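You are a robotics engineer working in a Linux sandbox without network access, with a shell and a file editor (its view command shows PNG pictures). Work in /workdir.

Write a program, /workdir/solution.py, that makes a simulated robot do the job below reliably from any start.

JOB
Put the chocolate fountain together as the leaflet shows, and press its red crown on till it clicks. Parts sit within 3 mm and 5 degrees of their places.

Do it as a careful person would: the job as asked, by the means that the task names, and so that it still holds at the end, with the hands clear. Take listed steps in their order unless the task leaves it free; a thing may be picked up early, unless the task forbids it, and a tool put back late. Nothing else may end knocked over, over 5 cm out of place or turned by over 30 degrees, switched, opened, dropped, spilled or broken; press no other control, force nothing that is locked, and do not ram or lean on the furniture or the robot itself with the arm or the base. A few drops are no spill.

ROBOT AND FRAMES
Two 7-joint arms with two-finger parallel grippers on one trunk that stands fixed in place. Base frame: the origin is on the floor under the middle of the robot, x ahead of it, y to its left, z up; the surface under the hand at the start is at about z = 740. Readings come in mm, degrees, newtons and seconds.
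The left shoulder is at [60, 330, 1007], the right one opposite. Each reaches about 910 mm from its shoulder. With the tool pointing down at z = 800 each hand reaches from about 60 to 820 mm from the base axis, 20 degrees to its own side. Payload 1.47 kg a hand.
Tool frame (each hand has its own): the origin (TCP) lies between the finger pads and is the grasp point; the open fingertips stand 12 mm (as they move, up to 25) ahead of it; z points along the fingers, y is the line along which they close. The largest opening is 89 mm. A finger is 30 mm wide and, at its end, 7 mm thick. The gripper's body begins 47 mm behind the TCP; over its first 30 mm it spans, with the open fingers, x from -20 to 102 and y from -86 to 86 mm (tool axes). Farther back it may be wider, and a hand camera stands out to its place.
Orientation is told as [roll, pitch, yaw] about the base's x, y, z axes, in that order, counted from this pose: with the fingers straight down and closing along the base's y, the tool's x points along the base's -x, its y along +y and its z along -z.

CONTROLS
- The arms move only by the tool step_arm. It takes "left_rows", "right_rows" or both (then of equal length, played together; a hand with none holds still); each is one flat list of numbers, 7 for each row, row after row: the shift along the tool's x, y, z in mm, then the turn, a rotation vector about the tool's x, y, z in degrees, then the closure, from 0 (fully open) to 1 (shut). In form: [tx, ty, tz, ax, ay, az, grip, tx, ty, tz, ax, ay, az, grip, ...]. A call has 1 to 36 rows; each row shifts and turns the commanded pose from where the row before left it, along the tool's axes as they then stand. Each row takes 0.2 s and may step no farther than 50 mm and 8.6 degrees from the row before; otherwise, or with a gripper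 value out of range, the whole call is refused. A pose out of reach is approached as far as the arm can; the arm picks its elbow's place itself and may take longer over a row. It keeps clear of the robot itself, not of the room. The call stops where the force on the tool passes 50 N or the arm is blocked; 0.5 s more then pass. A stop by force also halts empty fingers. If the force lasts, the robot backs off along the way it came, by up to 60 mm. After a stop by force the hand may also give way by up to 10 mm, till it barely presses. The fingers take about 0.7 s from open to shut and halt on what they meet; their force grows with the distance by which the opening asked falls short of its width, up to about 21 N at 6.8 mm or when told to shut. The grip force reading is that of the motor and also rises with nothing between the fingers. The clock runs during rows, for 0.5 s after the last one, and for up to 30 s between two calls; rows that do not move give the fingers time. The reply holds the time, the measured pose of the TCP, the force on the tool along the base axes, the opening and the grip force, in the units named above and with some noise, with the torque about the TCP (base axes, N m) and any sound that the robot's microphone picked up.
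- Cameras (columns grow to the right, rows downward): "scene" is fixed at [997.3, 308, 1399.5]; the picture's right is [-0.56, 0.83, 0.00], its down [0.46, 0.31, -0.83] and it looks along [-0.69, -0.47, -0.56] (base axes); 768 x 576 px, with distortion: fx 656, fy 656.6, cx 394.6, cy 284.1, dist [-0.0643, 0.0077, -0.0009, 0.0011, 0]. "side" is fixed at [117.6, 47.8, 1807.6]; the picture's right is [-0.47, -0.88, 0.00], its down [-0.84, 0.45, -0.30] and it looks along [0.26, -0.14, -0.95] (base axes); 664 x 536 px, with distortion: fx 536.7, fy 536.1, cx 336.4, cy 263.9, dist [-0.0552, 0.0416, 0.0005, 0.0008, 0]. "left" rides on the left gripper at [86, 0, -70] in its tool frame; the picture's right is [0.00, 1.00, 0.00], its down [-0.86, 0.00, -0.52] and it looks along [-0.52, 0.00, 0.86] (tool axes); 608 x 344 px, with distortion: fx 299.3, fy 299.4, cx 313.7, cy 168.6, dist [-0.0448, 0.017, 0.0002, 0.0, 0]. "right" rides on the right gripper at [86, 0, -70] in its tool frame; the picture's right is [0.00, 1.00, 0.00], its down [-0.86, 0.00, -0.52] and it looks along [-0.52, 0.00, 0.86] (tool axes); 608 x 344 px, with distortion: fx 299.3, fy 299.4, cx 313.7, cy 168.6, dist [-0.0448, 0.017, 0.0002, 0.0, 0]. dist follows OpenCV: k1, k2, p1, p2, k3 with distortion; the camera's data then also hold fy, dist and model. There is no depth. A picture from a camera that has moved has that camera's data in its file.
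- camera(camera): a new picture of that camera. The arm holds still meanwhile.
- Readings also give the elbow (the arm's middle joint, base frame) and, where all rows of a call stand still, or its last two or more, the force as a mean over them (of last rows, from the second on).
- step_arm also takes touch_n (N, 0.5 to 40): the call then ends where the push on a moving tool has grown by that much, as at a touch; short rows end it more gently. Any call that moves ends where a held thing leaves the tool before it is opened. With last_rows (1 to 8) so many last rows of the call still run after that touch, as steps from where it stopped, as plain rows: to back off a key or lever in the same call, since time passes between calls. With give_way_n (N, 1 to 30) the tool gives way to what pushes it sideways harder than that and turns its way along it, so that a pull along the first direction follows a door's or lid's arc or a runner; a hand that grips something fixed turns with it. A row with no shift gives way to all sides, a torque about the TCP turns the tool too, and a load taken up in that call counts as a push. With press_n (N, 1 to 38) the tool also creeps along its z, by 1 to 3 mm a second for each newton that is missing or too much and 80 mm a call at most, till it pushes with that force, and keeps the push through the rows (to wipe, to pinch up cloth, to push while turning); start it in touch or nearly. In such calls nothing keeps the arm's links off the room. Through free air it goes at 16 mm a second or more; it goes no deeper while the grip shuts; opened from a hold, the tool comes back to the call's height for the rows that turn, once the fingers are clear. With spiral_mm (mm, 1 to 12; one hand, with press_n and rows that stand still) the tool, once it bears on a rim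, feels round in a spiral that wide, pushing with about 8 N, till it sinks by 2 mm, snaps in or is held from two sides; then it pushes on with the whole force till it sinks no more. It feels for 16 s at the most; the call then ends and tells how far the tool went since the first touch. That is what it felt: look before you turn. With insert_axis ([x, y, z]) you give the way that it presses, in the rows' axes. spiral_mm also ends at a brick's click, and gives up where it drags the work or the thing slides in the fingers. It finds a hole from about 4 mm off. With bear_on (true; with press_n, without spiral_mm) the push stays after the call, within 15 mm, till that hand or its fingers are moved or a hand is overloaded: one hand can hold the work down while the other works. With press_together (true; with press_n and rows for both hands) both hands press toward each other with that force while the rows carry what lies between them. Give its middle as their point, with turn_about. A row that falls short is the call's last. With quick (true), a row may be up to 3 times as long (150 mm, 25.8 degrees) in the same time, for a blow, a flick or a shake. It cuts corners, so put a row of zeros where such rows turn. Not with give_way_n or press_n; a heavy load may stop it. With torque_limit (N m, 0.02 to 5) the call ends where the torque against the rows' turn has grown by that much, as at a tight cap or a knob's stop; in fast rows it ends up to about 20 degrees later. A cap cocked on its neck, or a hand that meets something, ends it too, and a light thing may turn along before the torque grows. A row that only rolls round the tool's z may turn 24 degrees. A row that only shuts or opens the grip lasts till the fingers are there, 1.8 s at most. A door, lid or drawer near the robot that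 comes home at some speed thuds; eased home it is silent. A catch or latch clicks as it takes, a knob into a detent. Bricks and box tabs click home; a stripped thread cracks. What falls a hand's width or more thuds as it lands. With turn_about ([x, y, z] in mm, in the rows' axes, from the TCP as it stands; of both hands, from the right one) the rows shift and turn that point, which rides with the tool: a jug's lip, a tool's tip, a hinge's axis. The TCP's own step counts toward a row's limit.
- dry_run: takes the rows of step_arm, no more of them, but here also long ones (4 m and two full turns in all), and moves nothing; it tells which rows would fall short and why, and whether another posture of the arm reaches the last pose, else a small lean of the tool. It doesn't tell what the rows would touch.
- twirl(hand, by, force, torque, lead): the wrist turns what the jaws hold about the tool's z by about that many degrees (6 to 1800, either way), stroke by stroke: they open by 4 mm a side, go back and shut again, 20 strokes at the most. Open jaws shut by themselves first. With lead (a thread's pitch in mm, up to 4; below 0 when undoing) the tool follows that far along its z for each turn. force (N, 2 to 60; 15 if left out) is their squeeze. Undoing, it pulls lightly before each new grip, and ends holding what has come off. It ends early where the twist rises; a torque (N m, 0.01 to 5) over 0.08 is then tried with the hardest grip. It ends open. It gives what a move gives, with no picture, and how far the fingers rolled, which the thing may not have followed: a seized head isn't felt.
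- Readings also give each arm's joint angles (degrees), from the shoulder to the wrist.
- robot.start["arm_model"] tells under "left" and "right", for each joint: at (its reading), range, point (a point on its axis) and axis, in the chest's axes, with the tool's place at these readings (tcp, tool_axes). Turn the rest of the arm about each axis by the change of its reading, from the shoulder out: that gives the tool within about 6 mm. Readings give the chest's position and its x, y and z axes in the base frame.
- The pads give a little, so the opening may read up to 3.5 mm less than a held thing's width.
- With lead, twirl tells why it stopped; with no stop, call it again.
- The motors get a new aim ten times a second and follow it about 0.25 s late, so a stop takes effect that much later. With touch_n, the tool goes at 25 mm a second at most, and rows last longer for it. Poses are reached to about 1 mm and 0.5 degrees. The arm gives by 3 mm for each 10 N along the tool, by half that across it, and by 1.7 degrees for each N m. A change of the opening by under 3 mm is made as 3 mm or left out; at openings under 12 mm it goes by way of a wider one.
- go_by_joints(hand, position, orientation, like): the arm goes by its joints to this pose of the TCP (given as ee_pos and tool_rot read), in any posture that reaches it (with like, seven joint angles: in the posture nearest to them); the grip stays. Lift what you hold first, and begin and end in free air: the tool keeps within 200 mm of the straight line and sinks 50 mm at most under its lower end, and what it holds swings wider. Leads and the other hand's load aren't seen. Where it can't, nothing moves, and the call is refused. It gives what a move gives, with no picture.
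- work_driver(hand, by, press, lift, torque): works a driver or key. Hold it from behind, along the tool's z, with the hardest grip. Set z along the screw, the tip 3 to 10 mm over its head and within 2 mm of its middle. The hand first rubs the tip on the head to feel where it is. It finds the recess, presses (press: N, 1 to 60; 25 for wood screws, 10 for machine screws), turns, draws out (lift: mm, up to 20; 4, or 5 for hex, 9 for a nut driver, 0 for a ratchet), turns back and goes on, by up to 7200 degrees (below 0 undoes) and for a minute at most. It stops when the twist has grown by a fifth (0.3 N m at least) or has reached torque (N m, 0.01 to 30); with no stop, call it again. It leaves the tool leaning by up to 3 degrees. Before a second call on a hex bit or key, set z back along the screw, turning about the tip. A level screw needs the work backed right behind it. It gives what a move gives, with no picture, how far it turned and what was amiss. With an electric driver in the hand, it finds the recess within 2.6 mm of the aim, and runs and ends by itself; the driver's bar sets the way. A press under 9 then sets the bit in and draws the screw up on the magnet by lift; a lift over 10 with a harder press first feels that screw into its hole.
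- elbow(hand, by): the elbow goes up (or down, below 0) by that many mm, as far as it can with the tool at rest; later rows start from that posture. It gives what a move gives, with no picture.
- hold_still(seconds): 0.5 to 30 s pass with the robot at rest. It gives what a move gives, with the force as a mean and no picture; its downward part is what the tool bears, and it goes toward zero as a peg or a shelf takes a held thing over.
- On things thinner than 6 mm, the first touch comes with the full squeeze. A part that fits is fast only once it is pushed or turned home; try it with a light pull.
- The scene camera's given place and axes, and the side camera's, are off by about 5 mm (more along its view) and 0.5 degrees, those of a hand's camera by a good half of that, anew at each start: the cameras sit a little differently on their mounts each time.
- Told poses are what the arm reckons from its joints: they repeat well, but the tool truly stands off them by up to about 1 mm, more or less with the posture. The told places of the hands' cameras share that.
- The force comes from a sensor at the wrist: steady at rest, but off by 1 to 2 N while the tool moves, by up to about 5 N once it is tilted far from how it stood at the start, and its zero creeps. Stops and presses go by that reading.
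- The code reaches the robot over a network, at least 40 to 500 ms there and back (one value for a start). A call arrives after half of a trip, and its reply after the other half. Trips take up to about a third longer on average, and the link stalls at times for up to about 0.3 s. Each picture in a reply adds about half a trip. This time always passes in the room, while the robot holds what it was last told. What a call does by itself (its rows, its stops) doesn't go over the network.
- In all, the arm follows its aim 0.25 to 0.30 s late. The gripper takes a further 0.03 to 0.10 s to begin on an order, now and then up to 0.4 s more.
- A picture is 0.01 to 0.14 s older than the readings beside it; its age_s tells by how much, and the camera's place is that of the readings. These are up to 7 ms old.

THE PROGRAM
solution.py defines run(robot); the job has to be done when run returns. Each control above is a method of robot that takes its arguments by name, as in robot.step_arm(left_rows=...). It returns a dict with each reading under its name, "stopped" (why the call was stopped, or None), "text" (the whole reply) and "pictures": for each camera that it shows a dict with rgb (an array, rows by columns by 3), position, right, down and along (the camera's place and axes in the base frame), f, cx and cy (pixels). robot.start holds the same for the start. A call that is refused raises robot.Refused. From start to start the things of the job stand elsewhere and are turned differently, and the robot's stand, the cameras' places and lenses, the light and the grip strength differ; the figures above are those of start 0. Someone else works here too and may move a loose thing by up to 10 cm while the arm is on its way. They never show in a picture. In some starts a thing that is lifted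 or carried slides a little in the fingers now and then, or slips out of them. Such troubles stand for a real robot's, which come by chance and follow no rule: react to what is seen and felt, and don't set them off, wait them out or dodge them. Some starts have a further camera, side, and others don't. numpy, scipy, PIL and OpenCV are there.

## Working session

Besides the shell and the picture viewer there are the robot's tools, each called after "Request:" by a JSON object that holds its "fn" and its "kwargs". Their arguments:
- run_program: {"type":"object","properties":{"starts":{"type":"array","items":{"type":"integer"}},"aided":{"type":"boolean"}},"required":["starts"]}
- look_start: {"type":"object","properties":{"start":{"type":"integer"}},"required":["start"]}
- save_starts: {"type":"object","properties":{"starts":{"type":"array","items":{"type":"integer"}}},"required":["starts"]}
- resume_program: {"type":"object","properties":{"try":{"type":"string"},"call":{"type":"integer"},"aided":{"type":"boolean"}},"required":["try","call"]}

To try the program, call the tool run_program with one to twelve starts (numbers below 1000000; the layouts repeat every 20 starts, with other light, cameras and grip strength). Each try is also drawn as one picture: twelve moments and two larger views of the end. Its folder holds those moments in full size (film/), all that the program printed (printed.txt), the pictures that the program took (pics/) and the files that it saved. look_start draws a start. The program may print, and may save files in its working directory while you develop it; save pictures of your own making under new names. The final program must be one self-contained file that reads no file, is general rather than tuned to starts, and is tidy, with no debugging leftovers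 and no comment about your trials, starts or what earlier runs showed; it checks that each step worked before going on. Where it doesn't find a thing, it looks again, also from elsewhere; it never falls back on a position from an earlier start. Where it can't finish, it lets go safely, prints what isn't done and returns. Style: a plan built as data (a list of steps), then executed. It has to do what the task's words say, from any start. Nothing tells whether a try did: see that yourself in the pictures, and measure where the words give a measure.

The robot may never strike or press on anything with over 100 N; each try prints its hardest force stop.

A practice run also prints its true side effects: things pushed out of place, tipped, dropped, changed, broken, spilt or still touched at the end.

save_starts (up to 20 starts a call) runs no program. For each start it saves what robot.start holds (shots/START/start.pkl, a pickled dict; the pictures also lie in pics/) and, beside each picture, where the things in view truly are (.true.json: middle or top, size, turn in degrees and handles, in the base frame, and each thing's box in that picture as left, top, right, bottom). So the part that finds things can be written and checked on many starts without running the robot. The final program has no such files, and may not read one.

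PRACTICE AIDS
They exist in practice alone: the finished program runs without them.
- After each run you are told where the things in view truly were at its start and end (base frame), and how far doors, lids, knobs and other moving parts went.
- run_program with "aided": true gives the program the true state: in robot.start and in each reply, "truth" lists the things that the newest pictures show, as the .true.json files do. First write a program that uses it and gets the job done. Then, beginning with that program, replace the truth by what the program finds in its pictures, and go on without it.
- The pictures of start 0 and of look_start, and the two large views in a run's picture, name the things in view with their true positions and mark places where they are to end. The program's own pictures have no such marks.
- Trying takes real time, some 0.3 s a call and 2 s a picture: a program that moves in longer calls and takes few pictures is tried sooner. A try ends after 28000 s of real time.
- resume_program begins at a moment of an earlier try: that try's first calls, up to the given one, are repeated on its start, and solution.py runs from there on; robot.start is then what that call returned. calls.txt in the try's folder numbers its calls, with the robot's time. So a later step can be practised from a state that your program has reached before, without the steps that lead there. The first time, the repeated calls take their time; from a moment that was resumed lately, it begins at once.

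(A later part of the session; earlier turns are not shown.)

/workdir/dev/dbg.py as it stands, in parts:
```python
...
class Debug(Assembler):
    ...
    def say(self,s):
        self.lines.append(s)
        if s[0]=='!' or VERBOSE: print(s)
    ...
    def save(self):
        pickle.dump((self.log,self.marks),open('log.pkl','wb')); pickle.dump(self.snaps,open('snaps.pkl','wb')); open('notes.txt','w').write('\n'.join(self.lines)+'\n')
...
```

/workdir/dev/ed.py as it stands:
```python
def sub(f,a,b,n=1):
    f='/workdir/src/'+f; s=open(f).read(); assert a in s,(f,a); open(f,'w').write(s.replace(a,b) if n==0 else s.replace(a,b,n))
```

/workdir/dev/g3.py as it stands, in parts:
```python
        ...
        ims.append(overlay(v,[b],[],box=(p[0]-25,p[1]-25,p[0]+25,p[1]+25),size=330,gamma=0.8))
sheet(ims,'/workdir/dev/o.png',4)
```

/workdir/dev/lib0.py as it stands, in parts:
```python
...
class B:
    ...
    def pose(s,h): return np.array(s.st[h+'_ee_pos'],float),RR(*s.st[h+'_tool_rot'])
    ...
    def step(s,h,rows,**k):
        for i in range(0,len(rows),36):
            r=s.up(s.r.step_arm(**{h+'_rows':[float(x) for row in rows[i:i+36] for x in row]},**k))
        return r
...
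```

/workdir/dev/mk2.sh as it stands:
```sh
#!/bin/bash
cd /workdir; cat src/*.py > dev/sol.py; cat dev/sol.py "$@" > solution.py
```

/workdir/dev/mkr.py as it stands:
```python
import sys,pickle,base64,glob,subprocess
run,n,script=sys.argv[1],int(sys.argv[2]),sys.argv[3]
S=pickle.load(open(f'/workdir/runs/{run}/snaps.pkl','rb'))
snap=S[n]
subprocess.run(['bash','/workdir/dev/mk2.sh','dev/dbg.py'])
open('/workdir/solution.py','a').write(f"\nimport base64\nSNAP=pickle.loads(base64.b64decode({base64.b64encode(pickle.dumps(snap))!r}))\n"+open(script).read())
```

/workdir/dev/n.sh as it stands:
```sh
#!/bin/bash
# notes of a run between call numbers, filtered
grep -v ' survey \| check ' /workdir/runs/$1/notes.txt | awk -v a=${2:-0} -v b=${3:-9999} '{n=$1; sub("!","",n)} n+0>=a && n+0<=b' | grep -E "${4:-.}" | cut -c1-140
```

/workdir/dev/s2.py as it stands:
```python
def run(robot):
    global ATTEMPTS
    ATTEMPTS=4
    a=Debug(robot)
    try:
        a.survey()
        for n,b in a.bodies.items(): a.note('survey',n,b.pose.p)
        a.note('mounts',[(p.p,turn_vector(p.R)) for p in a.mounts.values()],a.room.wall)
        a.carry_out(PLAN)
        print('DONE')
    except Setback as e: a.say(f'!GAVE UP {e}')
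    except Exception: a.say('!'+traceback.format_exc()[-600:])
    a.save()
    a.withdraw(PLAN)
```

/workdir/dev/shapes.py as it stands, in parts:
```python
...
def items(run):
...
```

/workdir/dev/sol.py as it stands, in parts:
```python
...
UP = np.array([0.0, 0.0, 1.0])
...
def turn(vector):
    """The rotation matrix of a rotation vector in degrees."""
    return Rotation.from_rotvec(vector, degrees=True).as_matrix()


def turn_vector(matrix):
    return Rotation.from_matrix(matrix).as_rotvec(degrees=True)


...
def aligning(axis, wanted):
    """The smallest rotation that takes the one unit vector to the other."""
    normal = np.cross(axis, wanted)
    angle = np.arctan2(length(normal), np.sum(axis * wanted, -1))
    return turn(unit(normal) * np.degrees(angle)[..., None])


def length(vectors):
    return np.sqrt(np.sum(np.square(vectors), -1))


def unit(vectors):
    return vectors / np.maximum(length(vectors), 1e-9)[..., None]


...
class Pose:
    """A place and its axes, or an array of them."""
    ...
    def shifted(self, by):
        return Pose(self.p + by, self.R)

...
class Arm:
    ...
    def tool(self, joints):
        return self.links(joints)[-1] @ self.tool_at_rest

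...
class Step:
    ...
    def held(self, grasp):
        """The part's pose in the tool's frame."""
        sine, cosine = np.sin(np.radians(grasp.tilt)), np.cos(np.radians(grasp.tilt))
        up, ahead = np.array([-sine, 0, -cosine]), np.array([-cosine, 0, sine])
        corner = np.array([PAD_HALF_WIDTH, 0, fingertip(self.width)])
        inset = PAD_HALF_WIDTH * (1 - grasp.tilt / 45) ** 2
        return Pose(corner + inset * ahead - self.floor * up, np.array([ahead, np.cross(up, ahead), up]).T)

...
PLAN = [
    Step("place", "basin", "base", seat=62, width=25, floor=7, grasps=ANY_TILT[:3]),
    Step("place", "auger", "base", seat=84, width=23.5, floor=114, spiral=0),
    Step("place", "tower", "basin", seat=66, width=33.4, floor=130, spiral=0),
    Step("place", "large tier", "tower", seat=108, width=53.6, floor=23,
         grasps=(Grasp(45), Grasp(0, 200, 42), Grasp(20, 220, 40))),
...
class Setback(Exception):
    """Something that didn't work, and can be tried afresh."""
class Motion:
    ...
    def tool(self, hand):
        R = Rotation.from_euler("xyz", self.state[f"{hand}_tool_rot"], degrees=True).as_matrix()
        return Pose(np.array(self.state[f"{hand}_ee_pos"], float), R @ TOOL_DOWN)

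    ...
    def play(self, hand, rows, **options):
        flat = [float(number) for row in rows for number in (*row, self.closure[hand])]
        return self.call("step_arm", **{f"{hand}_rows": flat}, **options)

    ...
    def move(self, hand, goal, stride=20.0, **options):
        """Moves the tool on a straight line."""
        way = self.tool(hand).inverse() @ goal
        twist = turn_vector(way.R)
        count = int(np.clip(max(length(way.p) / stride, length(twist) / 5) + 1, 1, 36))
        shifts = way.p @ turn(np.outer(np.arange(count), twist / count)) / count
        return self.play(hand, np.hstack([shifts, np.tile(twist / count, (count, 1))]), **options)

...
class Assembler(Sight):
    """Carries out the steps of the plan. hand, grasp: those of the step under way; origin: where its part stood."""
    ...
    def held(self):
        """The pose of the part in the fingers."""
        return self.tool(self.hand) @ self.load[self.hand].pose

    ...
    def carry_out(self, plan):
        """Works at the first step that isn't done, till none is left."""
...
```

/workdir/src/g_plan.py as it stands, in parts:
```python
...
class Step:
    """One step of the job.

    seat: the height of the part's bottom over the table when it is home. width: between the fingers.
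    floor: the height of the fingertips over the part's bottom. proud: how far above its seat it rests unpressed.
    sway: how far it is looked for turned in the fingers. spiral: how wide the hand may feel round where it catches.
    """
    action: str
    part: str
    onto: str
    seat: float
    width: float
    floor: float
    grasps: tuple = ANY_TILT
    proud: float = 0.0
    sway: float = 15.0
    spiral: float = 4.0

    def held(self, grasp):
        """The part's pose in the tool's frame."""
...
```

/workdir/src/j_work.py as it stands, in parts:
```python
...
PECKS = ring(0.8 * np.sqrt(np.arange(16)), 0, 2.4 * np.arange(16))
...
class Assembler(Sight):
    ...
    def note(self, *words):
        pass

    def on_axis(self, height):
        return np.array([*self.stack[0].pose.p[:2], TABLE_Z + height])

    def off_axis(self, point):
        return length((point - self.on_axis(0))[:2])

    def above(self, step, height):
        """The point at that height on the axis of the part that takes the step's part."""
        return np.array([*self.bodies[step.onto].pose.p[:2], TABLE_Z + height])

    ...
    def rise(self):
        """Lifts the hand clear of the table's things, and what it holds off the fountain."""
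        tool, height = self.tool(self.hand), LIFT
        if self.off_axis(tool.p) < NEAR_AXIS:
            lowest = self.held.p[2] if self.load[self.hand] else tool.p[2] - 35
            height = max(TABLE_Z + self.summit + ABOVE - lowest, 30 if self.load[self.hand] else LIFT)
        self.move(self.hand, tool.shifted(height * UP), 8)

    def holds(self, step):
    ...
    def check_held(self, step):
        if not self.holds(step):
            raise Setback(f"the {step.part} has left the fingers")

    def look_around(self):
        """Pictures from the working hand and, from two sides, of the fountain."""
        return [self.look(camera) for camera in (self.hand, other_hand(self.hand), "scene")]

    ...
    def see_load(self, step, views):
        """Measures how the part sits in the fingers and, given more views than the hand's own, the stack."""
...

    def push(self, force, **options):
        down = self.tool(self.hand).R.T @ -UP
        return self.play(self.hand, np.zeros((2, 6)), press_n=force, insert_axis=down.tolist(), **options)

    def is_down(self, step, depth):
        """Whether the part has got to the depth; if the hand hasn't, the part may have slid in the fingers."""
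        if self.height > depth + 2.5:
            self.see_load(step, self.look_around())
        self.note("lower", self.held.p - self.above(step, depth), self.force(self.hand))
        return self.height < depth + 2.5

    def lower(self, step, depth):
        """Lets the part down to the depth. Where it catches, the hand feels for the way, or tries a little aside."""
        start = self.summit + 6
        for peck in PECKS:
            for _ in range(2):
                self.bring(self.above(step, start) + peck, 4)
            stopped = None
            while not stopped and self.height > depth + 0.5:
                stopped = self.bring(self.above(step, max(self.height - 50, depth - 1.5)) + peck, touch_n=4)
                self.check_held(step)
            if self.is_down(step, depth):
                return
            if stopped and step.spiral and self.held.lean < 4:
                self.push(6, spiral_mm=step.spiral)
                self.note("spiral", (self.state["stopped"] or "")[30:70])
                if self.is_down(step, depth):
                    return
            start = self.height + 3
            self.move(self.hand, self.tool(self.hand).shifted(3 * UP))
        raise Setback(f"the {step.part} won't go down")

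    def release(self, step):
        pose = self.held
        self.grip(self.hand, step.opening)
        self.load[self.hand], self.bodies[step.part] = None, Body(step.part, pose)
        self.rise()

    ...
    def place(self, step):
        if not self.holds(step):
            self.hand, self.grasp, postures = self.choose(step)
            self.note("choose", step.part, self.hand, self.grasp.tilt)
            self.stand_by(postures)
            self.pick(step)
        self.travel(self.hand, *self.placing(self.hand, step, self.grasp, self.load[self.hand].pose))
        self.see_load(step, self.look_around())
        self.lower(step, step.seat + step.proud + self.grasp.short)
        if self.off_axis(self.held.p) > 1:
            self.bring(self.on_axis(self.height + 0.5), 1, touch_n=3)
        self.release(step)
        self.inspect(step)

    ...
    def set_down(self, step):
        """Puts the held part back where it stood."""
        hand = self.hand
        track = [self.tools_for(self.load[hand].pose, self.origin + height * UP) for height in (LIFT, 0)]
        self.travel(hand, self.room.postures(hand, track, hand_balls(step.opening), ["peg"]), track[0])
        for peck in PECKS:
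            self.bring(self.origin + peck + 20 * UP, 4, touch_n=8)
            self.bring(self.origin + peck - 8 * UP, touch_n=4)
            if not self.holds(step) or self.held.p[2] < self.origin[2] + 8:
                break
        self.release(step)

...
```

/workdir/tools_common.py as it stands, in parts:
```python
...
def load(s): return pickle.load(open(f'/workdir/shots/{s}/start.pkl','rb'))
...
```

```bash
cd /workdir; for s in 33 34 35 36 38 39; do echo "-- $s"; dev/n.sh 019_start$s 0 999 'spiral|press 12|heard|lower' | awk '!/lower/ || $5+0>3 || $6+0>3' | cut -c1-90; done; grep -n '^25[0-5]' runs/019_start36/calls.txt | cut -c1-200; dev/n.sh 019_start36 240 260
```

```text
-- 33
177 364s lower [1.2 0.38 23.6] [0.00 0.00 -0.40]
184 372s lower [0.31 -0.74 23.9] [-0.40 0.10 0.10]
185 394s spiral 
236 480s lower [-0.32 -0.01 10.9] [0.20 0.20 0.40]
237 heard: snap
237 491s spiral  it sank and bears again, or is held fro
237 491s lower [1.5 3.2 -0.11] [-0.40 -0.20 -1.2]
250 509s press 12 [0.85 0.03 0.91] [-0.10 0.00 1.0] 1
-- 34
130 242s lower [0.88 0.55 18.1] [-0.20 0.00 -1.8]
137 248s lower [-0.76 -0.40 18.2] [-0.20 0.00 -1.9]
173 307s lower [1.1 0.95 32.3] [0.60 -0.20 -1.7]
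174 316s spiral  it sank and bears again, or is held fro
203 361s lower [1.7 -1.1 24.4] [0.10 -0.20 0.10]
204 371s spiral  it sank and bears again, or is held fro
231 407s lower [-0.01 0.13 34.1] [0.40 -0.20 -0.10]
232 429s spiral 
269 heard: snap
269 479s press 12 [0.11 0.09 0.01] [-0.60 -1.8 8.4] 1
-- 35
122 229s lower [1.6 -0.27 17.9] [-0.80 0.40 -1.8]
158 289s lower [0.63 -0.43 31.4] [-0.30 0.50 -0.40]
159 310s spiral 
188 356s lower [1.9 0.38 24.3] [0.50 0.60 0.00]
189 365s spiral  it sank and bears again, or is held fro
242 442s lower [0.79 -0.30 11.0] [0.40 0.50 -0.20]
243 461s spiral 
246 461s lower [-1.4 -0.30 6.0] [0.70 1.2 -0.50]
264 heard: snap
264 485s press 12 [1.3 0.76 0.21] [-1.8 -1.3 9.4] 1
-- 36
118 239s lower [-0.84 2.1 18.2] [0.10 -0.10 -1.5]
230 440s lower [0.04 0.84 11.0] [0.00 -0.50 0.10]
231 452s spiral  it sank and bears again, or is held fro
234 452s lower [0.20 -2.1 5.8] [-0.10 0.30 0.40]
252 heard: snap
252 479s press 12 [0.58 -0.05 -0.49] [-2.9 -0.60 12.9] 1
-- 38
149 251s lower [1.1 -0.97 32.5] [0.60 1.3 0.30]
150 258s spiral  it sank and bears again, or is held fro
239 heard: snap
239 382s press 12 [0.23 0.25 0.61] [-2.2 -0.30 11.3] 1
-- 39
119 211s lower [-0.92 0.28 18.0] [-0.40 0.10 -0.60]
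126 216s lower [-0.50 1.4 18.1] [-0.20 -0.10 -0.80]
133 221s lower [0.16 -1.8 18.0] [-0.40 0.10 -0.50]
169 278s lower [0.19 -2.1 31.6] [0.40 -0.20 -1.1]
170 299s spiral 
198 342s lower [0.04 -1.8 23.4] [0.20 0.30 -0.90]
228 382s lower [2.0 -0.40 34.1] [0.30 0.30 -0.60]
229 393s spiral  it sank and bears again, or is held fro
267 heard: snap
267 441s press 12 [0.87 -0.89 -0.59] [-2.6 -2.3 12.9] 1
294 467s lower [1.2 -1.9 14.9] [-0.10 0.40 -0.40]
250:250 475.6 s step_arm
251:251 477.9 s step_arm
252:252 479.2 s step_arm
253:253 480.4 s step_arm
254:254 480.7 s camera
255:255 481.3 s camera
244 466s find stack 0.67 [0.00 1.4 0.00]
244 466s seated crown [0.33 -0.42 1.5] 0.43 0.72 TRUE [0.00 0.00] 215.0 tilt 0
249 471s find stack 0.65 [0.70 -0.70 0.00]
252 heard: snap
252 479s press 12 [0.58 -0.05 -0.49] [-2.9 -0.60 12.9] 1
252 479s press 18 [0.58 -0.05 -0.49] [-2.9 -0.60 12.9] 1
252 479s press 26 [0.58 -0.05 -0.49] [-2.9 -0.60 12.9] 1
252 479s press 34 [0.58 -0.05 -0.49] [-2.9 -0.60 12.9] 1
!253 step_arm STOP stopped in row 3 (right hand): the held thing left the tool; the commanded pose is now the measured one
256 480s find stack 0.67 [0.00 0.70 0.00]
256 480s seated crown [0.46 -0.85 0.41] 0.55 0.67 TRUE [0.00 0.00] 214.0 tilt 0
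256 480s choose guide right 0
260 489s confirm guide [517.9 -357.4 740.0] 0.65 err [-0.10 -1.4]
```

```bash
cd /workdir; cat >> dev/dbg.py <<'E'
_bring=Assembler.bring
def bring(self,point,*a,**k):
    d=point-self.held.p; r=_bring(self,point,*a,**k); self.lines.append(f"{self.n} bring {self.load[self.hand].name} by {np.round(d,1)} miss {np.round(self.held.p-point,2)} lean {self.held.lean:.2f} {'STOP' if r else ''}"); return r
Debug.bring=bring
E
dev/n.sh 019_start39 100 135 'choose|load'; cat > dev/r1.py <<'E'
def run(robot):
    a=Debug(robot,SNAP)
    try: a.carry_out(PLAN[:6])
    except Exception: a.say('!'+traceback.format_exc()[-600:])
    a.save()
E
```

```text
105 179s load tower 0.55 0.10 err [-0.22 -0.09 0.75] tilt 0
110 182s load tower 0.48 0.22 err [-0.36 -0.21 -0.08] tilt 0
119 211s load tower 0.44 0.06 err [-0.23 0.21 0.01] tilt 0
126 216s load tower 0.45 0.50 err [-0.87 -0.51 0.09] tilt 0
133 221s load tower 0.46 0.08 err [-0.01 -0.72 0.05] tilt 0
```

```bash
cd /workdir; dev/n.sh 019_start39 85 105 'choose|seated'; python dev/mkr.py 019_start39 95 dev/r1.py
```

```text
95 164s seated auger [-0.44 -0.09 0.58] 0.10 0.34 TRUE [-1.0 0.00] 84.0 tilt 0
95 164s choose tower left 0
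```

Request:
{"fn": "resume_program", "kwargs": {"try": "019_start39", "call": 95, "aided": true}}

```text
start 39: the program ran to its end; ended at 384 s after 117 calls; force stops 0; side effects: none; picture: runs/020_start39/film.png
truly, at the start (base frame, mm): fountain base middle [435.0, 3.0, 789.0], turned -4.0 degrees; fountain basin middle [415.0, 210.0, 758.0], turned -165.0 degrees; fountain auger middle [659.0, 91.0, 827.0], turned -73.0 degrees; fountain tower middle [594.0, 1.0, 820.0], turned -29.0 degrees; large fountain tier middle [408.0, -165.0, 757.0], turned -91.0 degrees; middle fountain tier middle [464.0, -382.0, 755.0], turned -1.0 degrees; small fountain tier middle [609.0, -144.0, 754.0], turned 84.0 degrees; auger guide middle [550.0, -237.0, 756.0], turned 78.0 degrees; fountain crown middle [641.0, -305.0, 755.0], turned -71.0 degrees; drying peg middle [659.0, 91.0, 752.0], turned -73.0 degrees; fountain leaflet middle [835.0, -227.0, 873.0], turned -103.0 degrees
truly, at the end (base frame, mm): fountain base middle [435.0, 3.0, 789.0], turned -4.0 degrees; fountain basin middle [434.0, 2.0, 821.0], turned 165.0 degrees; fountain auger middle [434.0, 3.0, 901.0], turned -97.0 degrees; fountain tower middle [434.0, 2.0, 886.0], turned -21.0 degrees; large fountain tier middle [434.0, 2.0, 865.0], turned -84.0 degrees; middle fountain tier middle [435.0, 2.0, 898.0], turned 78.0 degrees; small fountain tier middle [434.0, 2.0, 932.0], turned 120.0 degrees; auger guide middle [550.0, -237.0, 756.0], turned 78.0 degrees; fountain crown middle [641.0, -305.0, 755.0], turned -71.0 degrees; drying peg middle [659.0, 91.0, 752.0], turned -73.0 degrees
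!179 MOVED small tier [609.0, -144.0, 754.0] -> [602.0, -71.0, 754.0] tilt 0
Trying again: the small tier isn't where it was.
```

```bash
cd /workdir; dev/n.sh 020_start39 0 999 'bring|lower|spiral|choose'
```

```text
95 165s choose tower left 0
111 bring tower by [ -0.6  -1.1 -16. ] miss [-0.   0.4 -0.1] lean 0.21 
112 bring tower by [ 0.  -0.4  0.1] miss [ 0.4 -0.8 -0.6] lean 0.49 
113 bring tower by [ -0.4   0.7 -50. ] miss [-0.5 -1.1 -0. ] lean 0.31 
114 bring tower by [  0.5   1.2 -50. ] miss [ 1.  -0.1 -1.2] lean 0.41 
115 bring tower by [ -1.    0.1 -50. ] miss [ 0.1  0.1 -1.2] lean 0.31 
116 bring tower by [ -0.1  -0.1 -26.5] miss [ 1.2 -0.7  1.9] lean 0.29 STOP
116 212s lower [1.2 -0.67 0.36] [-0.50 -0.10 -0.40]
117 bring tower by [-0.8  1.2  0.5] miss [-0.4 -0.6  0.1] lean 0.39 
122 216s choose large tier right 45
141 bring large tier by [ -1.7   1.2 -16.5] miss [-0.6  0.9 -0.6] lean 0.11 
142 bring large tier by [ 0.6 -0.9  0.5] miss [-0.7  0.2  0.2] lean 0.43 
143 bring large tier by [  0.7  -0.2 -50. ] miss [ 0.8 -0.8 -0.4] lean 0.17 
144 bring large tier by [ -0.8   0.8 -50. ] miss [-0.7  0.5 -1. ] lean 0.17 
145 bring large tier by [  0.7  -0.5 -36.3] miss [ 0.2 -0.6  1.4] lean 0.11 STOP
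145 265s lower [0.16 -0.57 -0.05] [0.40 0.30 0.40]
150 270s choose middle tier right 0
166 bring middle tier by [ -0.5   0.8 -15.9] miss [ 0.1 -0.1  0. ] lean 0.24 
167 bring middle tier by [-0.   0.1 -0. ] miss [-0.2 -0.1 -0.1] lean 0.39 
168 bring middle tier by [  0.2   0.1 -50. ] miss [ 0.4  0.1 -1.2] lean 0.47 
169 bring middle tier by [ -0.4  -0.1 -43.2] miss [ 1.2 -0.1 -0.4] lean 0.24 
169 308s lower [1.2 -0.06 -1.9] [0.10 0.00 -0.90]
174 312s choose small tier right 0
184 328s choose small tier right 0
200 bring small tier by [ -0.5  -1.8 -12.5] miss [-0.3 -0.3 -0.4] lean 0.26 
201 bring small tier by [0.3 0.3 0.4] miss [-0.3 -0.4  0.7] lean 0.26 
202 bring small tier by [  0.3   0.4 -50. ] miss [ 0.5 -1.4 17.2] lean 0.29 STOP
205 356s lower [0.85 -1.6 34.0] [-0.10 -0.20 -0.60]
206 378s spiral 
206 378s lower [0.45 -1.1 -0.34] [-0.80 0.40 6.0]
207 bring small tier by [0.4 1.4 0.5] miss [-0.1 -0.9 -0.4] lean 0.25 
```

```bash
cd /workdir; cat > dev/r2.py <<'E'
def run(robot):
    a=Debug(robot,SNAP); h=a.hand
    np.set_printoptions(precision=2)
    a.play(h,np.zeros((3,6))); T=a.tool(h); up=T.R.T@UP
    def rel(z):
        t=a.tool(h); return f"{np.round(t.p-T.p-z*UP,1)}{np.round(turn_vector(t.R@T.R.T),1)}"
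    z=0
    def go(dz,n,still=0,**k):
        nonlocal z
        z+=dz; a.play(h,[[*(up*dz/n),0,0,0]]*n+[[0]*6]*still,**k); return rel(z)
    print('up',go(120,10),go(0,3),go(0,3))
    for i in range(4): print('15',go(-15,10,touch_n=4))
    print('still',go(0,3),go(0,3))
    for i in range(3): print('3',go(-3,2,touch_n=4))
    print('50',go(-50,34,touch_n=4),go(0,3))
    print('up',go(119,10))
    for i in range(4): print('15 plain',go(-15,10))
    print('50',go(-50,34),go(0,3))
E
python dev/mkr.py 019_start39 95 dev/r2.py
```

```text
(no output)
```

Request:
{"fn": "resume_program", "kwargs": {"try": "019_start39", "call": 95, "aided": true}}

```text
start 39: the program ran to its end; ended at 218 s after 22 calls; force stops 0; side effects: none; picture: runs/021_start39/film.png
truly, at the start (base frame, mm): fountain base middle [435.0, 3.0, 789.0], turned -4.0 degrees; fountain basin middle [415.0, 210.0, 758.0], turned -165.0 degrees; fountain auger middle [659.0, 91.0, 827.0], turned -73.0 degrees; fountain tower middle [594.0, 1.0, 820.0], turned -29.0 degrees; large fountain tier middle [408.0, -165.0, 757.0], turned -91.0 degrees; middle fountain tier middle [464.0, -382.0, 755.0], turned -1.0 degrees; small fountain tier middle [609.0, -144.0, 754.0], turned 84.0 degrees; auger guide middle [550.0, -237.0, 756.0], turned 78.0 degrees; fountain crown middle [641.0, -305.0, 755.0], turned -71.0 degrees; drying peg middle [659.0, 91.0, 752.0], turned -73.0 degrees; fountain leaflet middle [835.0, -227.0, 873.0], turned -103.0 degrees
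truly, at the end (base frame, mm): fountain base middle [435.0, 3.0, 789.0], turned -4.0 degrees; fountain basin middle [434.0, 2.0, 821.0], turned 165.0 degrees; fountain auger middle [434.0, 3.0, 901.0], turned -97.0 degrees; fountain tower middle [594.0, 1.0, 820.0], turned -29.0 degrees; large fountain tier middle [408.0, -165.0, 757.0], turned -91.0 degrees; middle fountain tier middle [464.0, -382.0, 755.0], turned -1.0 degrees; small fountain tier middle [609.0, -144.0, 754.0], turned 84.0 degrees; auger guide middle [550.0, -237.0, 756.0], turned 78.0 degrees; fountain crown middle [641.0, -305.0, 755.0], turned -71.0 degrees; drying peg middle [659.0, 91.0, 752.0], turned -73.0 degrees
up [ 0.6 -0.1 -0.1][-0.1  0.1  0. ] [0.6 0.  0.3][0. 0. 0.] [0.6 0.1 0.2][0. 0. 0.]
15 [ 0.3 -0.2  0.3][0. 0. 0.]
15 [ 0.5 -0.5  0. ][0. 0. 0.]
15 [ 0.4 -0.4  0.6][0. 0. 0.]
15 [-0.1 -0.2  0.5][0. 0. 0.]
still [-0.1 -0.2  0.5][0. 0. 0.] [-0.1 -0.2  0.5][0. 0. 0.]
3 [ 0.2 -0.3 -0.3][0. 0. 0.]
3 [ 0.  -0.3  0.3][0. 0. 0.]
3 [-0.1 -0.3  0.4][0. 0. 0.]
50 [-0.3 -0.4 -1.5][ 0.1  0.1 -0. ] [-0.2 -0.5 -1.2][0. 0. 0.]
up [-0.6 -0.4 -0.4][0. 0. 0.]
15 plain [-0.7 -0.4 -1.3][0. 0. 0.]
15 plain [-0.2 -0.7 -1.1][0. 0. 0.]
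15 plain [-1.  -0.4 -0.6][0. 0. 0.]
15 plain [-0.8 -0.6 -0.4][0. 0. 0.]
50 [-1.2 -1.  -2.4][ 0.1  0.1 -0. ] [-1.1 -1.  -2.1][0. 0. 0.]
```

```bash
cd /workdir; cat > dev/r2.py <<'E'
def run(robot):
    a=Debug(robot,SNAP); h=a.hand; rng=np.random.default_rng(1)
    np.set_printoptions(precision=2)
    a.move(h,a.tool(h).shifted(60*UP))
    def test(name,dp,dr,down=0,n=8,stride=1.5,**k):
        E=[]
        for i in range(n):
            T=a.tool(h); G=Pose(T.p+unit(rng.normal(size=3)*[1,1,0])*dp+down*(-1)**(i//4+1)*UP,turn(unit(rng.normal(size=3)*[1,1,0])*dr)@T.R)
            a.move(h,G,stride,**k); t=a.tool(h); E.append([*(t.p-G.p),*turn_vector(t.R@G.R.T)])
        print(name,dp,dr,down,'rms',np.sqrt(np.mean(np.square(E),0)))
    test('shift',0.4,0); test('shift',1.0,0); test('rot',0,0.2); test('rot',0,1); test('both',0.5,0.2)
    test('down',0.5,0,4,touch_n=4); test('down',0.5,0,12,touch_n=4); test('down',0.5,0.2,12,touch_n=4)
E
python dev/mkr.py 019_start39 95 dev/r2.py
```

```text
(no output)
```

Request:
{"fn": "resume_program", "kwargs": {"try": "019_start39", "call": 95, "aided": true}}

```text
start 39: the program ran to its end; ended at 248 s after 65 calls; force stops 0; side effects: none; picture: runs/022_start39/film.png
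truly, at the start (base frame, mm): fountain base middle [435.0, 3.0, 789.0], turned -4.0 degrees; fountain basin middle [415.0, 210.0, 758.0], turned -165.0 degrees; fountain auger middle [659.0, 91.0, 827.0], turned -73.0 degrees; fountain tower middle [594.0, 1.0, 820.0], turned -29.0 degrees; large fountain tier middle [408.0, -165.0, 757.0], turned -91.0 degrees; middle fountain tier middle [464.0, -382.0, 755.0], turned -1.0 degrees; small fountain tier middle [609.0, -144.0, 754.0], turned 84.0 degrees; auger guide middle [550.0, -237.0, 756.0], turned 78.0 degrees; fountain crown middle [641.0, -305.0, 755.0], turned -71.0 degrees; drying peg middle [659.0, 91.0, 752.0], turned -73.0 degrees; fountain leaflet middle [835.0, -227.0, 873.0], turned -103.0 degrees
truly, at the end (base frame, mm): fountain base middle [435.0, 3.0, 789.0], turned -4.0 degrees; fountain basin middle [434.0, 2.0, 821.0], turned 165.0 degrees; fountain auger middle [434.0, 3.0, 901.0], turned -97.0 degrees; fountain tower middle [594.0, 1.0, 820.0], turned -29.0 degrees; large fountain tier middle [408.0, -165.0, 757.0], turned -91.0 degrees; middle fountain tier middle [464.0, -382.0, 755.0], turned -1.0 degrees; small fountain tier middle [609.0, -144.0, 754.0], turned 84.0 degrees; auger guide middle [550.0, -237.0, 756.0], turned 78.0 degrees; fountain crown middle [641.0, -305.0, 755.0], turned -71.0 degrees; drying peg middle [659.0, 91.0, 752.0], turned -73.0 degrees
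shift 0.4 0 0 rms [0.5  0.38 0.15 0.   0.   0.  ]
shift 1.0 0 0 rms [0.54 0.48 0.13 0.   0.   0.  ]
rot 0 0.2 0 rms [0.08 0.19 0.11 0.18 0.19 0.  ]
rot 0 1 0 rms [0.48 0.76 0.15 0.28 0.25 0.07]
both 0.5 0.2 0 rms [0.54 0.44 0.19 0.15 0.16 0.  ]
down 0.5 0 4 rms [0.28 0.3  0.38 0.04 0.03 0.  ]
down 0.5 0 12 rms [0.52 0.26 0.52 0.04 0.03 0.  ]
down 0.5 0.2 12 rms [0.44 0.32 0.34 0.19 0.16 0.  ]
```

```bash
cd /workdir; cat > /tmp/e.py <<'E'
import sys; sys.path.insert(0,'/workdir/dev')
from ed import sub
s=open('/workdir/src/j_work.py').read()
i=s.index('    def bring(self'); j=s.index('    def push')
s=s[:i]+'''    def bring(self, point, stride=1.5, touch_n=4):
        """Moves the held part's bottom to the point, upright; returns why it was stopped, if it was."""
        R = self.tool(self.hand).R
        if self.held.lean > 0.45:
            R = aligning(self.held.axis, UP) @ R
        return self.move(self.hand, Pose(point - R @ self.load[self.hand].pose.p, R), stride, touch_n=touch_n)

    def sink(self, step, point):
        """Lets the held part down to the point; tells whether it got there without a touch."""
        while self.held.p[2] > point[2] + 1.5:
            stopped = self.bring(point + max(self.held.p[2] - point[2] - 50, 0) * UP)
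            self.check_held(step)
            if stopped:
                return False
        return True

    def aim(self, point):
        """Each move ends a little off by chance, so it is repeated till the part is close to the point."""
        for _ in range(7):
            if length((self.held.p - point) * [1, 1, 0.2]) < 0.45 and self.held.lean < 0.7:
                return
            self.bring(point, 3)

'''+s[j:]
i=s.index('    def lower(self'); j=s.index('    def release')
s=s[:i]+'''    def lower(self, step, depth):
        """Lets the part down to the depth. Where it catches, the hand feels for the way, or tries a little aside."""
        gate = step.fit + 4
        if gate < self.summit - 15:
            self.aim(self.above(step, self.summit + 6))
            self.sink(step, self.above(step, gate + 3))
            self.see_load(step, self.look_around())
        for peck in PECKS:
            self.aim(self.above(step, gate) + peck)
            caught = not self.sink(step, self.above(step, depth - 2) + peck)
            if self.is_down(step, depth):
                return
            if caught and step.spiral and self.held.lean < 4:
                self.push(6, spiral_mm=step.spiral)
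                self.note("spiral", (self.state["stopped"] or "")[30:70])
                self.sink(step, self.held.p + (depth - 2 - self.height) * UP)
                if self.is_down(step, depth):
                    return
            gate = self.height + 3
            self.move(self.hand, self.tool(self.hand).shifted(3 * UP))
        raise Setback(f"the {step.part} won't go down")

'''+s[j:]
open('/workdir/src/j_work.py','w').write(s)
sub('j_work.py','''        self.move(self.hand, tool.shifted(height * UP), 8)
''','''        for _ in range(2):
            if not self.move(self.hand, tool.shifted(height * UP), 8):
                break
''')
sub('j_work.py','''        if self.off_axis(self.held.p) > 1:
            self.bring(self.on_axis(self.height + 0.5), 1, touch_n=3)''','''        if self.off_axis(self.held.p) > 1:
            self.bring(self.on_axis(self.height + 0.5), 1, 3)''')
sub('j_work.py','20 * UP, 4, touch_n=8)','20 * UP, 4, 8)')
sub('j_work.py','8 * UP, touch_n=4)','8 * UP)')
sub('g_plan.py','''    seat: the height of the part's bottom over the table when it is home. width: between the fingers.
''','''    fit, seat: the heights of the part's bottom over the table where its fit gets tight, and when it is home.
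    width: between the fingers.
''')
sub('g_plan.py','    seat: float\n','    fit: float\n    seat: float\n')
for k,v in {62:84,84:99,66:84,108:140,143:175,178:212,214:226.5,230:244.5}.items():
    sub('g_plan.py',f'", seat={k},',f'", fit={v}, seat={k},',0)
E
python /tmp/e.py; tail -14 src/g_plan.py; bash dev/mk2.sh dev/dbg.py dev/s2.py; python -c "import solution"
```

```text
PLAN = [
    Step("place", "basin", "base", fit=84, seat=62, width=25, floor=7, grasps=ANY_TILT[:3]),
    Step("place", "auger", "base", fit=99, seat=84, width=23.5, floor=114, spiral=0),
    Step("place", "tower", "basin", fit=84, seat=66, width=33.4, floor=130, spiral=0),
    Step("place", "large tier", "tower", fit=140, seat=108, width=53.6, floor=23,
         grasps=(Grasp(45), Grasp(0, 200, 42), Grasp(20, 220, 40))),
    Step("place", "middle tier", "tower", fit=175, seat=143, width=48, floor=20,
         grasps=(Grasp(0, 0, 8), Grasp(15, 25, 7), Grasp(30, 40), Grasp(45, 80))),
    Step("place", "small tier", "tower", fit=212, seat=178, width=43.5, floor=17),
    Step("place", "crown", "tower", fit=226.5, seat=214, width=55.5, floor=14, proud=1.5),
    Step("press", "crown", "tower", fit=226.5, seat=214, width=46, floor=30),
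    Step("place", "guide", "crown", fit=244.5, seat=230, width=15.6, floor=18, sway=0, spiral=0),
]
```

Request:
{"fn": "run_program", "kwargs": {"starts": [41,42,43,44,45,46,48,49], "aided": true}}

```text
start 41: the program ran to its end; ended at 594 s after 319 calls; force stops 0; side effects: none; picture: runs/023_start41/film.png
truly, at the start (base frame, mm): fountain base middle [513.0, -75.0, 789.0], turned 65.0 degrees; fountain basin middle [386.0, 216.0, 758.0], turned 176.0 degrees; fountain auger middle [538.0, 211.0, 827.0], turned -103.0 degrees; fountain tower middle [630.0, 110.0, 820.0], turned -27.0 degrees; large fountain tier middle [322.0, -204.0, 757.0], turned 106.0 degrees; middle fountain tier middle [376.0, -434.0, 755.0], turned 13.0 degrees; small fountain tier middle [467.0, -262.0, 754.0], turned 31.0 degrees; auger guide middle [566.0, -469.0, 756.0], turned 94.0 degrees; fountain crown middle [573.0, -351.0, 755.0], turned 11.0 degrees; drying peg middle [538.0, 211.0, 752.0], turned -103.0 degrees; fountain leaflet middle [747.0, -203.0, 873.0], turned -95.0 degrees
truly, at the end (base frame, mm): fountain base middle [513.0, -75.0, 789.0], turned 65.0 degrees; fountain basin middle [513.0, -75.0, 821.0], turned 146.0 degrees; fountain auger middle [513.0, -75.0, 901.0], turned -145.0 degrees; fountain tower middle [513.0, -75.0, 886.0], turned -12.0 degrees; large fountain tier middle [513.0, -76.0, 865.0], turned 89.0 degrees; middle fountain tier middle [551.0, -384.0, 772.0], turned 14.0 degrees; small fountain tier middle [454.0, -242.0, 754.0], turned 17.0 degrees; auger guide middle [566.0, -469.0, 756.0], turned 94.0 degrees; fountain crown middle [575.0, -352.0, 755.0], turned 13.0 degrees; drying peg middle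 [538.0, 211.0, 752.0], turned -103.0 degrees; fountain leaflet middle [747.0, -203.0, 873.0], turned -95.0 degrees
!65 go_by_joints STOP stopped (left hand): the held thing left the tool; the commanded pose is now the measured one
!65 heard: thud
Trying again: the left arm was stopped (left hand): the held thing left the tool; the commanded pose is now the measured one.
!180 step_arm STOP stopped in row 6 (right hand): the held thing left the tool; the commanded pose is now the measured one
Trying again: the large tier has left the fingers.
!230 go_by_joints STOP stopped (right hand): the held thing left the tool; the commanded pose is now the measured one
!230 heard: thud
Trying again: the right arm was stopped (right hand): the held thing left the tool; the commanded pose is now the measured one.
!235 MOVED small tier [467.0, -262.0, 754.0] -> [454.0, -242.0, 754.0] tilt 0
Trying again: the crown isn't where it was.
Trying again: the crown can't be found.
Trying again: the crown can't be found.
!GAVE UP 4 attempts to place the middle tier have failed

start 42: the program ran to its end; ended at 788 s after 550 calls; force stops 0; side effects: none; picture: runs/023_start42/film.png
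truly, at the start (base frame, mm): fountain base middle [432.0, -3.0, 789.0], turned 8.0 degrees; fountain basin middle [418.0, 217.0, 758.0], turned -94.0 degrees; fountain auger middle [634.0, 236.0, 827.0], turned -118.0 degrees; fountain tower middle [738.0, 177.0, 820.0], turned -46.0 degrees; large fountain tier middle [405.0, -175.0, 757.0], turned -90.0 degrees; middle fountain tier middle [379.0, -327.0, 755.0], turned -74.0 degrees; small fountain tier middle [633.0, -356.0, 754.0], turned -44.0 degrees; auger guide middle [533.0, -196.0, 756.0], turned -126.0 degrees; fountain crown middle [614.0, -221.0, 755.0], turned 98.0 degrees; drying peg middle [634.0, 236.0, 752.0], turned -118.0 degrees
truly, at the end (base frame, mm): fountain base middle [432.0, -3.0, 789.0], turned 8.0 degrees; fountain basin middle [431.0, -3.0, 821.0], turned -124.0 degrees; fountain auger middle [431.0, -3.0, 901.0], turned -157.0 degrees; fountain tower middle [430.0, -2.0, 886.0], turned -92.0 degrees; large fountain tier middle [430.0, -2.0, 865.0], turned -91.0 degrees; middle fountain tier middle [430.0, -2.0, 898.0], turned -48.0 degrees; small fountain tier middle [429.0, -2.0, 932.0], turned 0.0 degrees; auger guide middle [430.0, -3.0, 987.0], turned -94.0 degrees; fountain crown middle [430.0, -2.0, 969.0], turned 128.0 degrees; drying peg middle [633.0, 236.0, 752.0], turned -118.0 degrees
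Trying again: the guide won't go down.
DONE

start 43: the program ran to its end; ended at 527 s after 333 calls; force stops 0; side effects: none; picture: runs/023_start43/film.png
truly, at the start (base frame, mm): fountain base middle [496.0, -67.0, 789.0], turned -86.0 degrees; fountain basin middle [404.0, 151.0, 758.0], turned 60.0 degrees; fountain auger middle [640.0, 90.0, 827.0], turned -52.0 degrees; fountain tower middle [648.0, -188.0, 820.0], turned 66.0 degrees; large fountain tier middle [402.0, -260.0, 757.0], turned -82.0 degrees; middle fountain tier middle [425.0, -428.0, 755.0], turned -86.0 degrees; small fountain tier middle [551.0, -211.0, 754.0], turned -94.0 degrees; auger guide middle [547.0, -473.0, 756.0], turned 140.0 degrees; fountain crown middle [578.0, -326.0, 755.0], turned 99.0 degrees; drying peg middle [640.0, 90.0, 752.0], turned -52.0 degrees
truly, at the end (base frame, mm): fountain base middle [496.0, -67.0, 789.0], turned -86.0 degrees; fountain basin middle [496.0, -66.0, 821.0], turned 46.0 degrees; fountain auger middle [496.0, -66.0, 901.0], turned -70.0 degrees; fountain tower middle [496.0, -66.0, 886.0], turned 85.0 degrees; large fountain tier middle [496.0, -66.0, 865.0], turned -112.0 degrees; middle fountain tier middle [496.0, -66.0, 898.0], turned -57.0 degrees; small fountain tier middle [496.0, -66.0, 932.0], turned -49.0 degrees; auger guide middle [496.0, -66.0, 987.0], turned -163.0 degrees; fountain crown middle [496.0, -66.0, 969.0], turned 114.0 degrees; drying peg middle [640.0, 91.0, 752.0], turned -52.0 degrees
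!301 MOVED guide [547.0, -473.0, 756.0] -> [628.0, -440.0, 756.0] tilt 0
Trying again: the guide isn't where it was.
DONE

start 44: the program ran to its end; ended at 608 s after 372 calls; force stops 0; side effects: none; picture: runs/023_start44/film.png
truly, at the start (base frame, mm): fountain base middle [479.0, -39.0, 789.0], turned 16.0 degrees; fountain basin middle [416.0, 223.0, 758.0], turned 37.0 degrees; fountain auger middle [609.0, 181.0, 827.0], turned -84.0 degrees; fountain tower middle [651.0, 65.0, 820.0], turned -74.0 degrees; large fountain tier middle [403.0, -264.0, 757.0], turned -82.0 degrees; middle fountain tier middle [352.0, -430.0, 755.0], turned -46.0 degrees; small fountain tier middle [550.0, -215.0, 754.0], turned -172.0 degrees; auger guide middle [532.0, -342.0, 756.0], turned 132.0 degrees; fountain crown middle [616.0, -334.0, 755.0], turned -19.0 degrees; drying peg middle [609.0, 181.0, 752.0], turned -84.0 degrees
truly, at the end (base frame, mm): fountain base middle [479.0, -39.0, 789.0], turned 16.0 degrees; fountain basin middle [479.0, -40.0, 821.0], turned 4.0 degrees; fountain auger middle [479.0, -39.0, 901.0], turned -112.0 degrees; fountain tower middle [479.0, -40.0, 886.0], turned -90.0 degrees; large fountain tier middle [479.0, -40.0, 865.0], turned -117.0 degrees; middle fountain tier middle [479.0, -41.0, 898.0], turned 18.0 degrees; small fountain tier middle [479.0, -40.0, 932.0], turned -159.0 degrees; auger guide middle [479.0, -40.0, 987.0], turned -168.0 degrees; fountain crown middle [479.0, -40.0, 969.0], turned 9.0 degrees; drying peg middle [609.0, 181.0, 752.0], turned -84.0 degrees; fountain leaflet middle [798.0, -277.0, 873.0], turned -88.0 degrees
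!193 step_arm STOP stopped in row 5 (right hand): the held thing left the tool; the commanded pose is now the measured one
Trying again: the middle tier has left the fingers.
!340 MOVED guide [532.0, -342.0, 756.0] -> [511.0, -433.0, 756.0] tilt 0
Trying again: the guide isn't where it was.
DONE

start 45: the program ran to its end; ended at 478 s after 299 calls; force stops 0; side effects: none; picture: runs/023_start45/film.png
truly, at the start (base frame, mm): fountain base middle [458.0, 14.0, 789.0], turned -83.0 degrees; fountain basin middle [399.0, 251.0, 758.0], turned 130.0 degrees; fountain auger middle [654.0, 246.0, 827.0], turned -113.0 degrees; fountain tower middle [612.0, -46.0, 820.0], turned 11.0 degrees; large fountain tier middle [376.0, -160.0, 757.0], turned -104.0 degrees; middle fountain tier middle [364.0, -367.0, 755.0], turned 117.0 degrees; small fountain tier middle [514.0, -137.0, 754.0], turned -109.0 degrees; auger guide middle [651.0, -260.0, 756.0], turned -166.0 degrees; fountain crown middle [507.0, -274.0, 755.0], turned -104.0 degrees; drying peg middle [654.0, 246.0, 752.0], turned -113.0 degrees
truly, at the end (base frame, mm): fountain base middle [458.0, 14.0, 789.0], turned -83.0 degrees; fountain basin middle [459.0, 14.0, 821.0], turned 99.0 degrees; fountain auger middle [459.0, 14.0, 901.0], turned -146.0 degrees; fountain tower middle [459.0, 14.0, 886.0], turned 11.0 degrees; large fountain tier middle [459.0, 14.0, 865.0], turned -104.0 degrees; middle fountain tier middle [459.0, 14.0, 898.0], turned -153.0 degrees; small fountain tier middle [459.0, 14.0, 932.0], turned -94.0 degrees; auger guide middle [459.0, 14.0, 987.0], turned -136.0 degrees; fountain crown middle [459.0, 14.0, 969.0], turned -58.0 degrees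; drying peg middle [654.0, 246.0, 752.0], turned -113.0 degrees
DONE

start 46: the program ran to its end; ended at 710 s after 365 calls; force stops 0; side effects: none; picture: runs/023_start46/film.png
truly, at the start (base frame, mm): fountain base middle [386.0, -51.0, 789.0], turned 87.0 degrees; fountain basin middle [372.0, 148.0, 758.0], turned 82.0 degrees; fountain auger middle [577.0, 163.0, 827.0], turned -117.0 degrees; fountain tower middle [482.0, -249.0, 820.0], turned -60.0 degrees; large fountain tier middle [327.0, -221.0, 757.0], turned -92.0 degrees; middle fountain tier middle [347.0, -461.0, 755.0], turned -14.0 degrees; small fountain tier middle [589.0, 17.0, 754.0], turned 19.0 degrees; auger guide middle [549.0, -365.0, 756.0], turned -13.0 degrees; fountain crown middle [308.0, -348.0, 755.0], turned -111.0 degrees; drying peg middle [577.0, 163.0, 752.0], turned -117.0 degrees
truly, at the end (base frame, mm): fountain base middle [386.0, -51.0, 789.0], turned 87.0 degrees; fountain basin middle [387.0, -52.0, 821.0], turned 127.0 degrees; fountain auger middle [387.0, -51.0, 901.0], turned -157.0 degrees; fountain tower middle [387.0, -52.0, 886.0], turned -15.0 degrees; large fountain tier middle [387.0, -51.0, 865.0], turned -107.0 degrees; middle fountain tier middle [386.0, -51.0, 898.0], turned 62.0 degrees; small fountain tier middle [387.0, -51.0, 932.0], turned 5.0 degrees; auger guide middle [387.0, -51.0, 987.0], turned 32.0 degrees; fountain crown middle [387.0, -52.0, 969.0], turned -110.0 degrees; drying peg middle [577.0, 163.0, 752.0], turned -117.0 degrees; fountain leaflet middle [774.0, -263.0, 873.0], turned -95.0 degrees
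DONE

start 48: the program ran to its end; ended at 632 s after 354 calls; force stops 0; side effects: none; picture: runs/023_start48/film.png
truly, at the start (base frame, mm): fountain base middle [628.0, 3.0, 789.0], turned -89.0 degrees; fountain basin middle [516.0, 228.0, 758.0], turned -111.0 degrees; fountain auger middle [706.0, 231.0, 827.0], turned -86.0 degrees; fountain tower middle [766.0, 145.0, 820.0], turned 143.0 degrees; large fountain tier middle [561.0, -266.0, 757.0], turned 171.0 degrees; middle fountain tier middle [497.0, -426.0, 755.0], turned -138.0 degrees; small fountain tier middle [709.0, -135.0, 754.0], turned -180.0 degrees; auger guide middle [685.0, -320.0, 756.0], turned 143.0 degrees; fountain crown middle [595.0, -137.0, 755.0], turned -178.0 degrees; drying peg middle [706.0, 231.0, 752.0], turned -86.0 degrees
truly, at the end (base frame, mm): fountain base middle [628.0, 3.0, 789.0], turned -89.0 degrees; fountain basin middle [629.0, 2.0, 821.0], turned -141.0 degrees; fountain auger middle [629.0, 3.0, 901.0], turned -99.0 degrees; fountain tower middle [629.0, 3.0, 886.0], turned 115.0 degrees; large fountain tier middle [629.0, 3.0, 865.0], turned -129.0 degrees; middle fountain tier middle [630.0, 3.0, 898.0], turned -33.0 degrees; small fountain tier middle [629.0, 3.0, 932.0], turned -165.0 degrees; auger guide middle [629.0, 2.0, 987.0], turned 173.0 degrees; fountain crown middle [629.0, 3.0, 969.0], turned 137.0 degrees; drying peg middle [705.0, 231.0, 752.0], turned -86.0 degrees; fountain leaflet middle [888.0, -199.0, 873.0], turned -94.0 degrees
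!158 MOVED large tier [561.0, -266.0, 757.0] -> [500.0, -229.0, 757.0] tilt 0
Trying again: the large tier isn't where it was.
DONE

start 49: the program ran to its end; ended at 482 s after 311 calls; force stops 0; side effects: none; picture: runs/023_start49/film.png
truly, at the start (base frame, mm): fountain base middle [573.0, -11.0, 789.0], turned -177.0 degrees; fountain basin middle [385.0, 220.0, 758.0], turned 95.0 degrees; fountain auger middle [685.0, 192.0, 827.0], turned -107.0 degrees; fountain tower middle [561.0, 123.0, 820.0], turned 75.0 degrees; large fountain tier middle [408.0, -104.0, 757.0], turned -91.0 degrees; middle fountain tier middle [497.0, -321.0, 755.0], turned 5.0 degrees; small fountain tier middle [530.0, -186.0, 754.0], turned -87.0 degrees; auger guide middle [630.0, -203.0, 756.0], turned 95.0 degrees; fountain crown middle [608.0, -297.0, 755.0], turned 6.0 degrees; drying peg middle [685.0, 192.0, 752.0], turned -107.0 degrees
truly, at the end (base frame, mm): fountain base middle [572.0, -11.0, 789.0], turned -177.0 degrees; fountain basin middle [573.0, -10.0, 821.0], turned 80.0 degrees; fountain auger middle [572.0, -11.0, 901.0], turned -123.0 degrees; fountain tower middle [572.0, -11.0, 886.0], turned 157.0 degrees; large fountain tier middle [572.0, -11.0, 865.0], turned -124.0 degrees; middle fountain tier middle [633.0, -180.0, 755.0], turned -1.0 degrees; small fountain tier middle [530.0, -186.0, 754.0], turned -87.0 degrees; auger guide middle [646.0, -274.0, 756.0], turned 103.0 degrees; fountain crown middle [608.0, -297.0, 755.0], turned 6.0 degrees; drying peg middle [686.0, 192.0, 752.0], turned -107.0 degrees; fountain leaflet middle [827.0, -196.0, 873.0], turned -85.0 degrees
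!59 step_arm STOP stopped in row 6 (left hand): the held thing left the tool; the commanded pose is now the measured one
Trying again: the basin has left the fingers.
!210 step_arm STOP stopped in row 5 (right hand): the held thing left the tool; the commanded pose is now the measured one
Trying again: the middle tier has left the fingers.
!228 go_by_joints STOP stopped (right hand): the held thing left the tool; the commanded pose is now the measured one
!228 heard: thud
Trying again: the right arm was stopped (right hand): the held thing left the tool; the commanded pose is now the measured one.
!233 MOVED guide [630.0, -203.0, 756.0] -> [646.0, -274.0, 756.0] tilt 0
Trying again: the middle tier can't be found.
Trying again: the middle tier can't be found.
!GAVE UP 4 attempts to place the middle tier have failed
```

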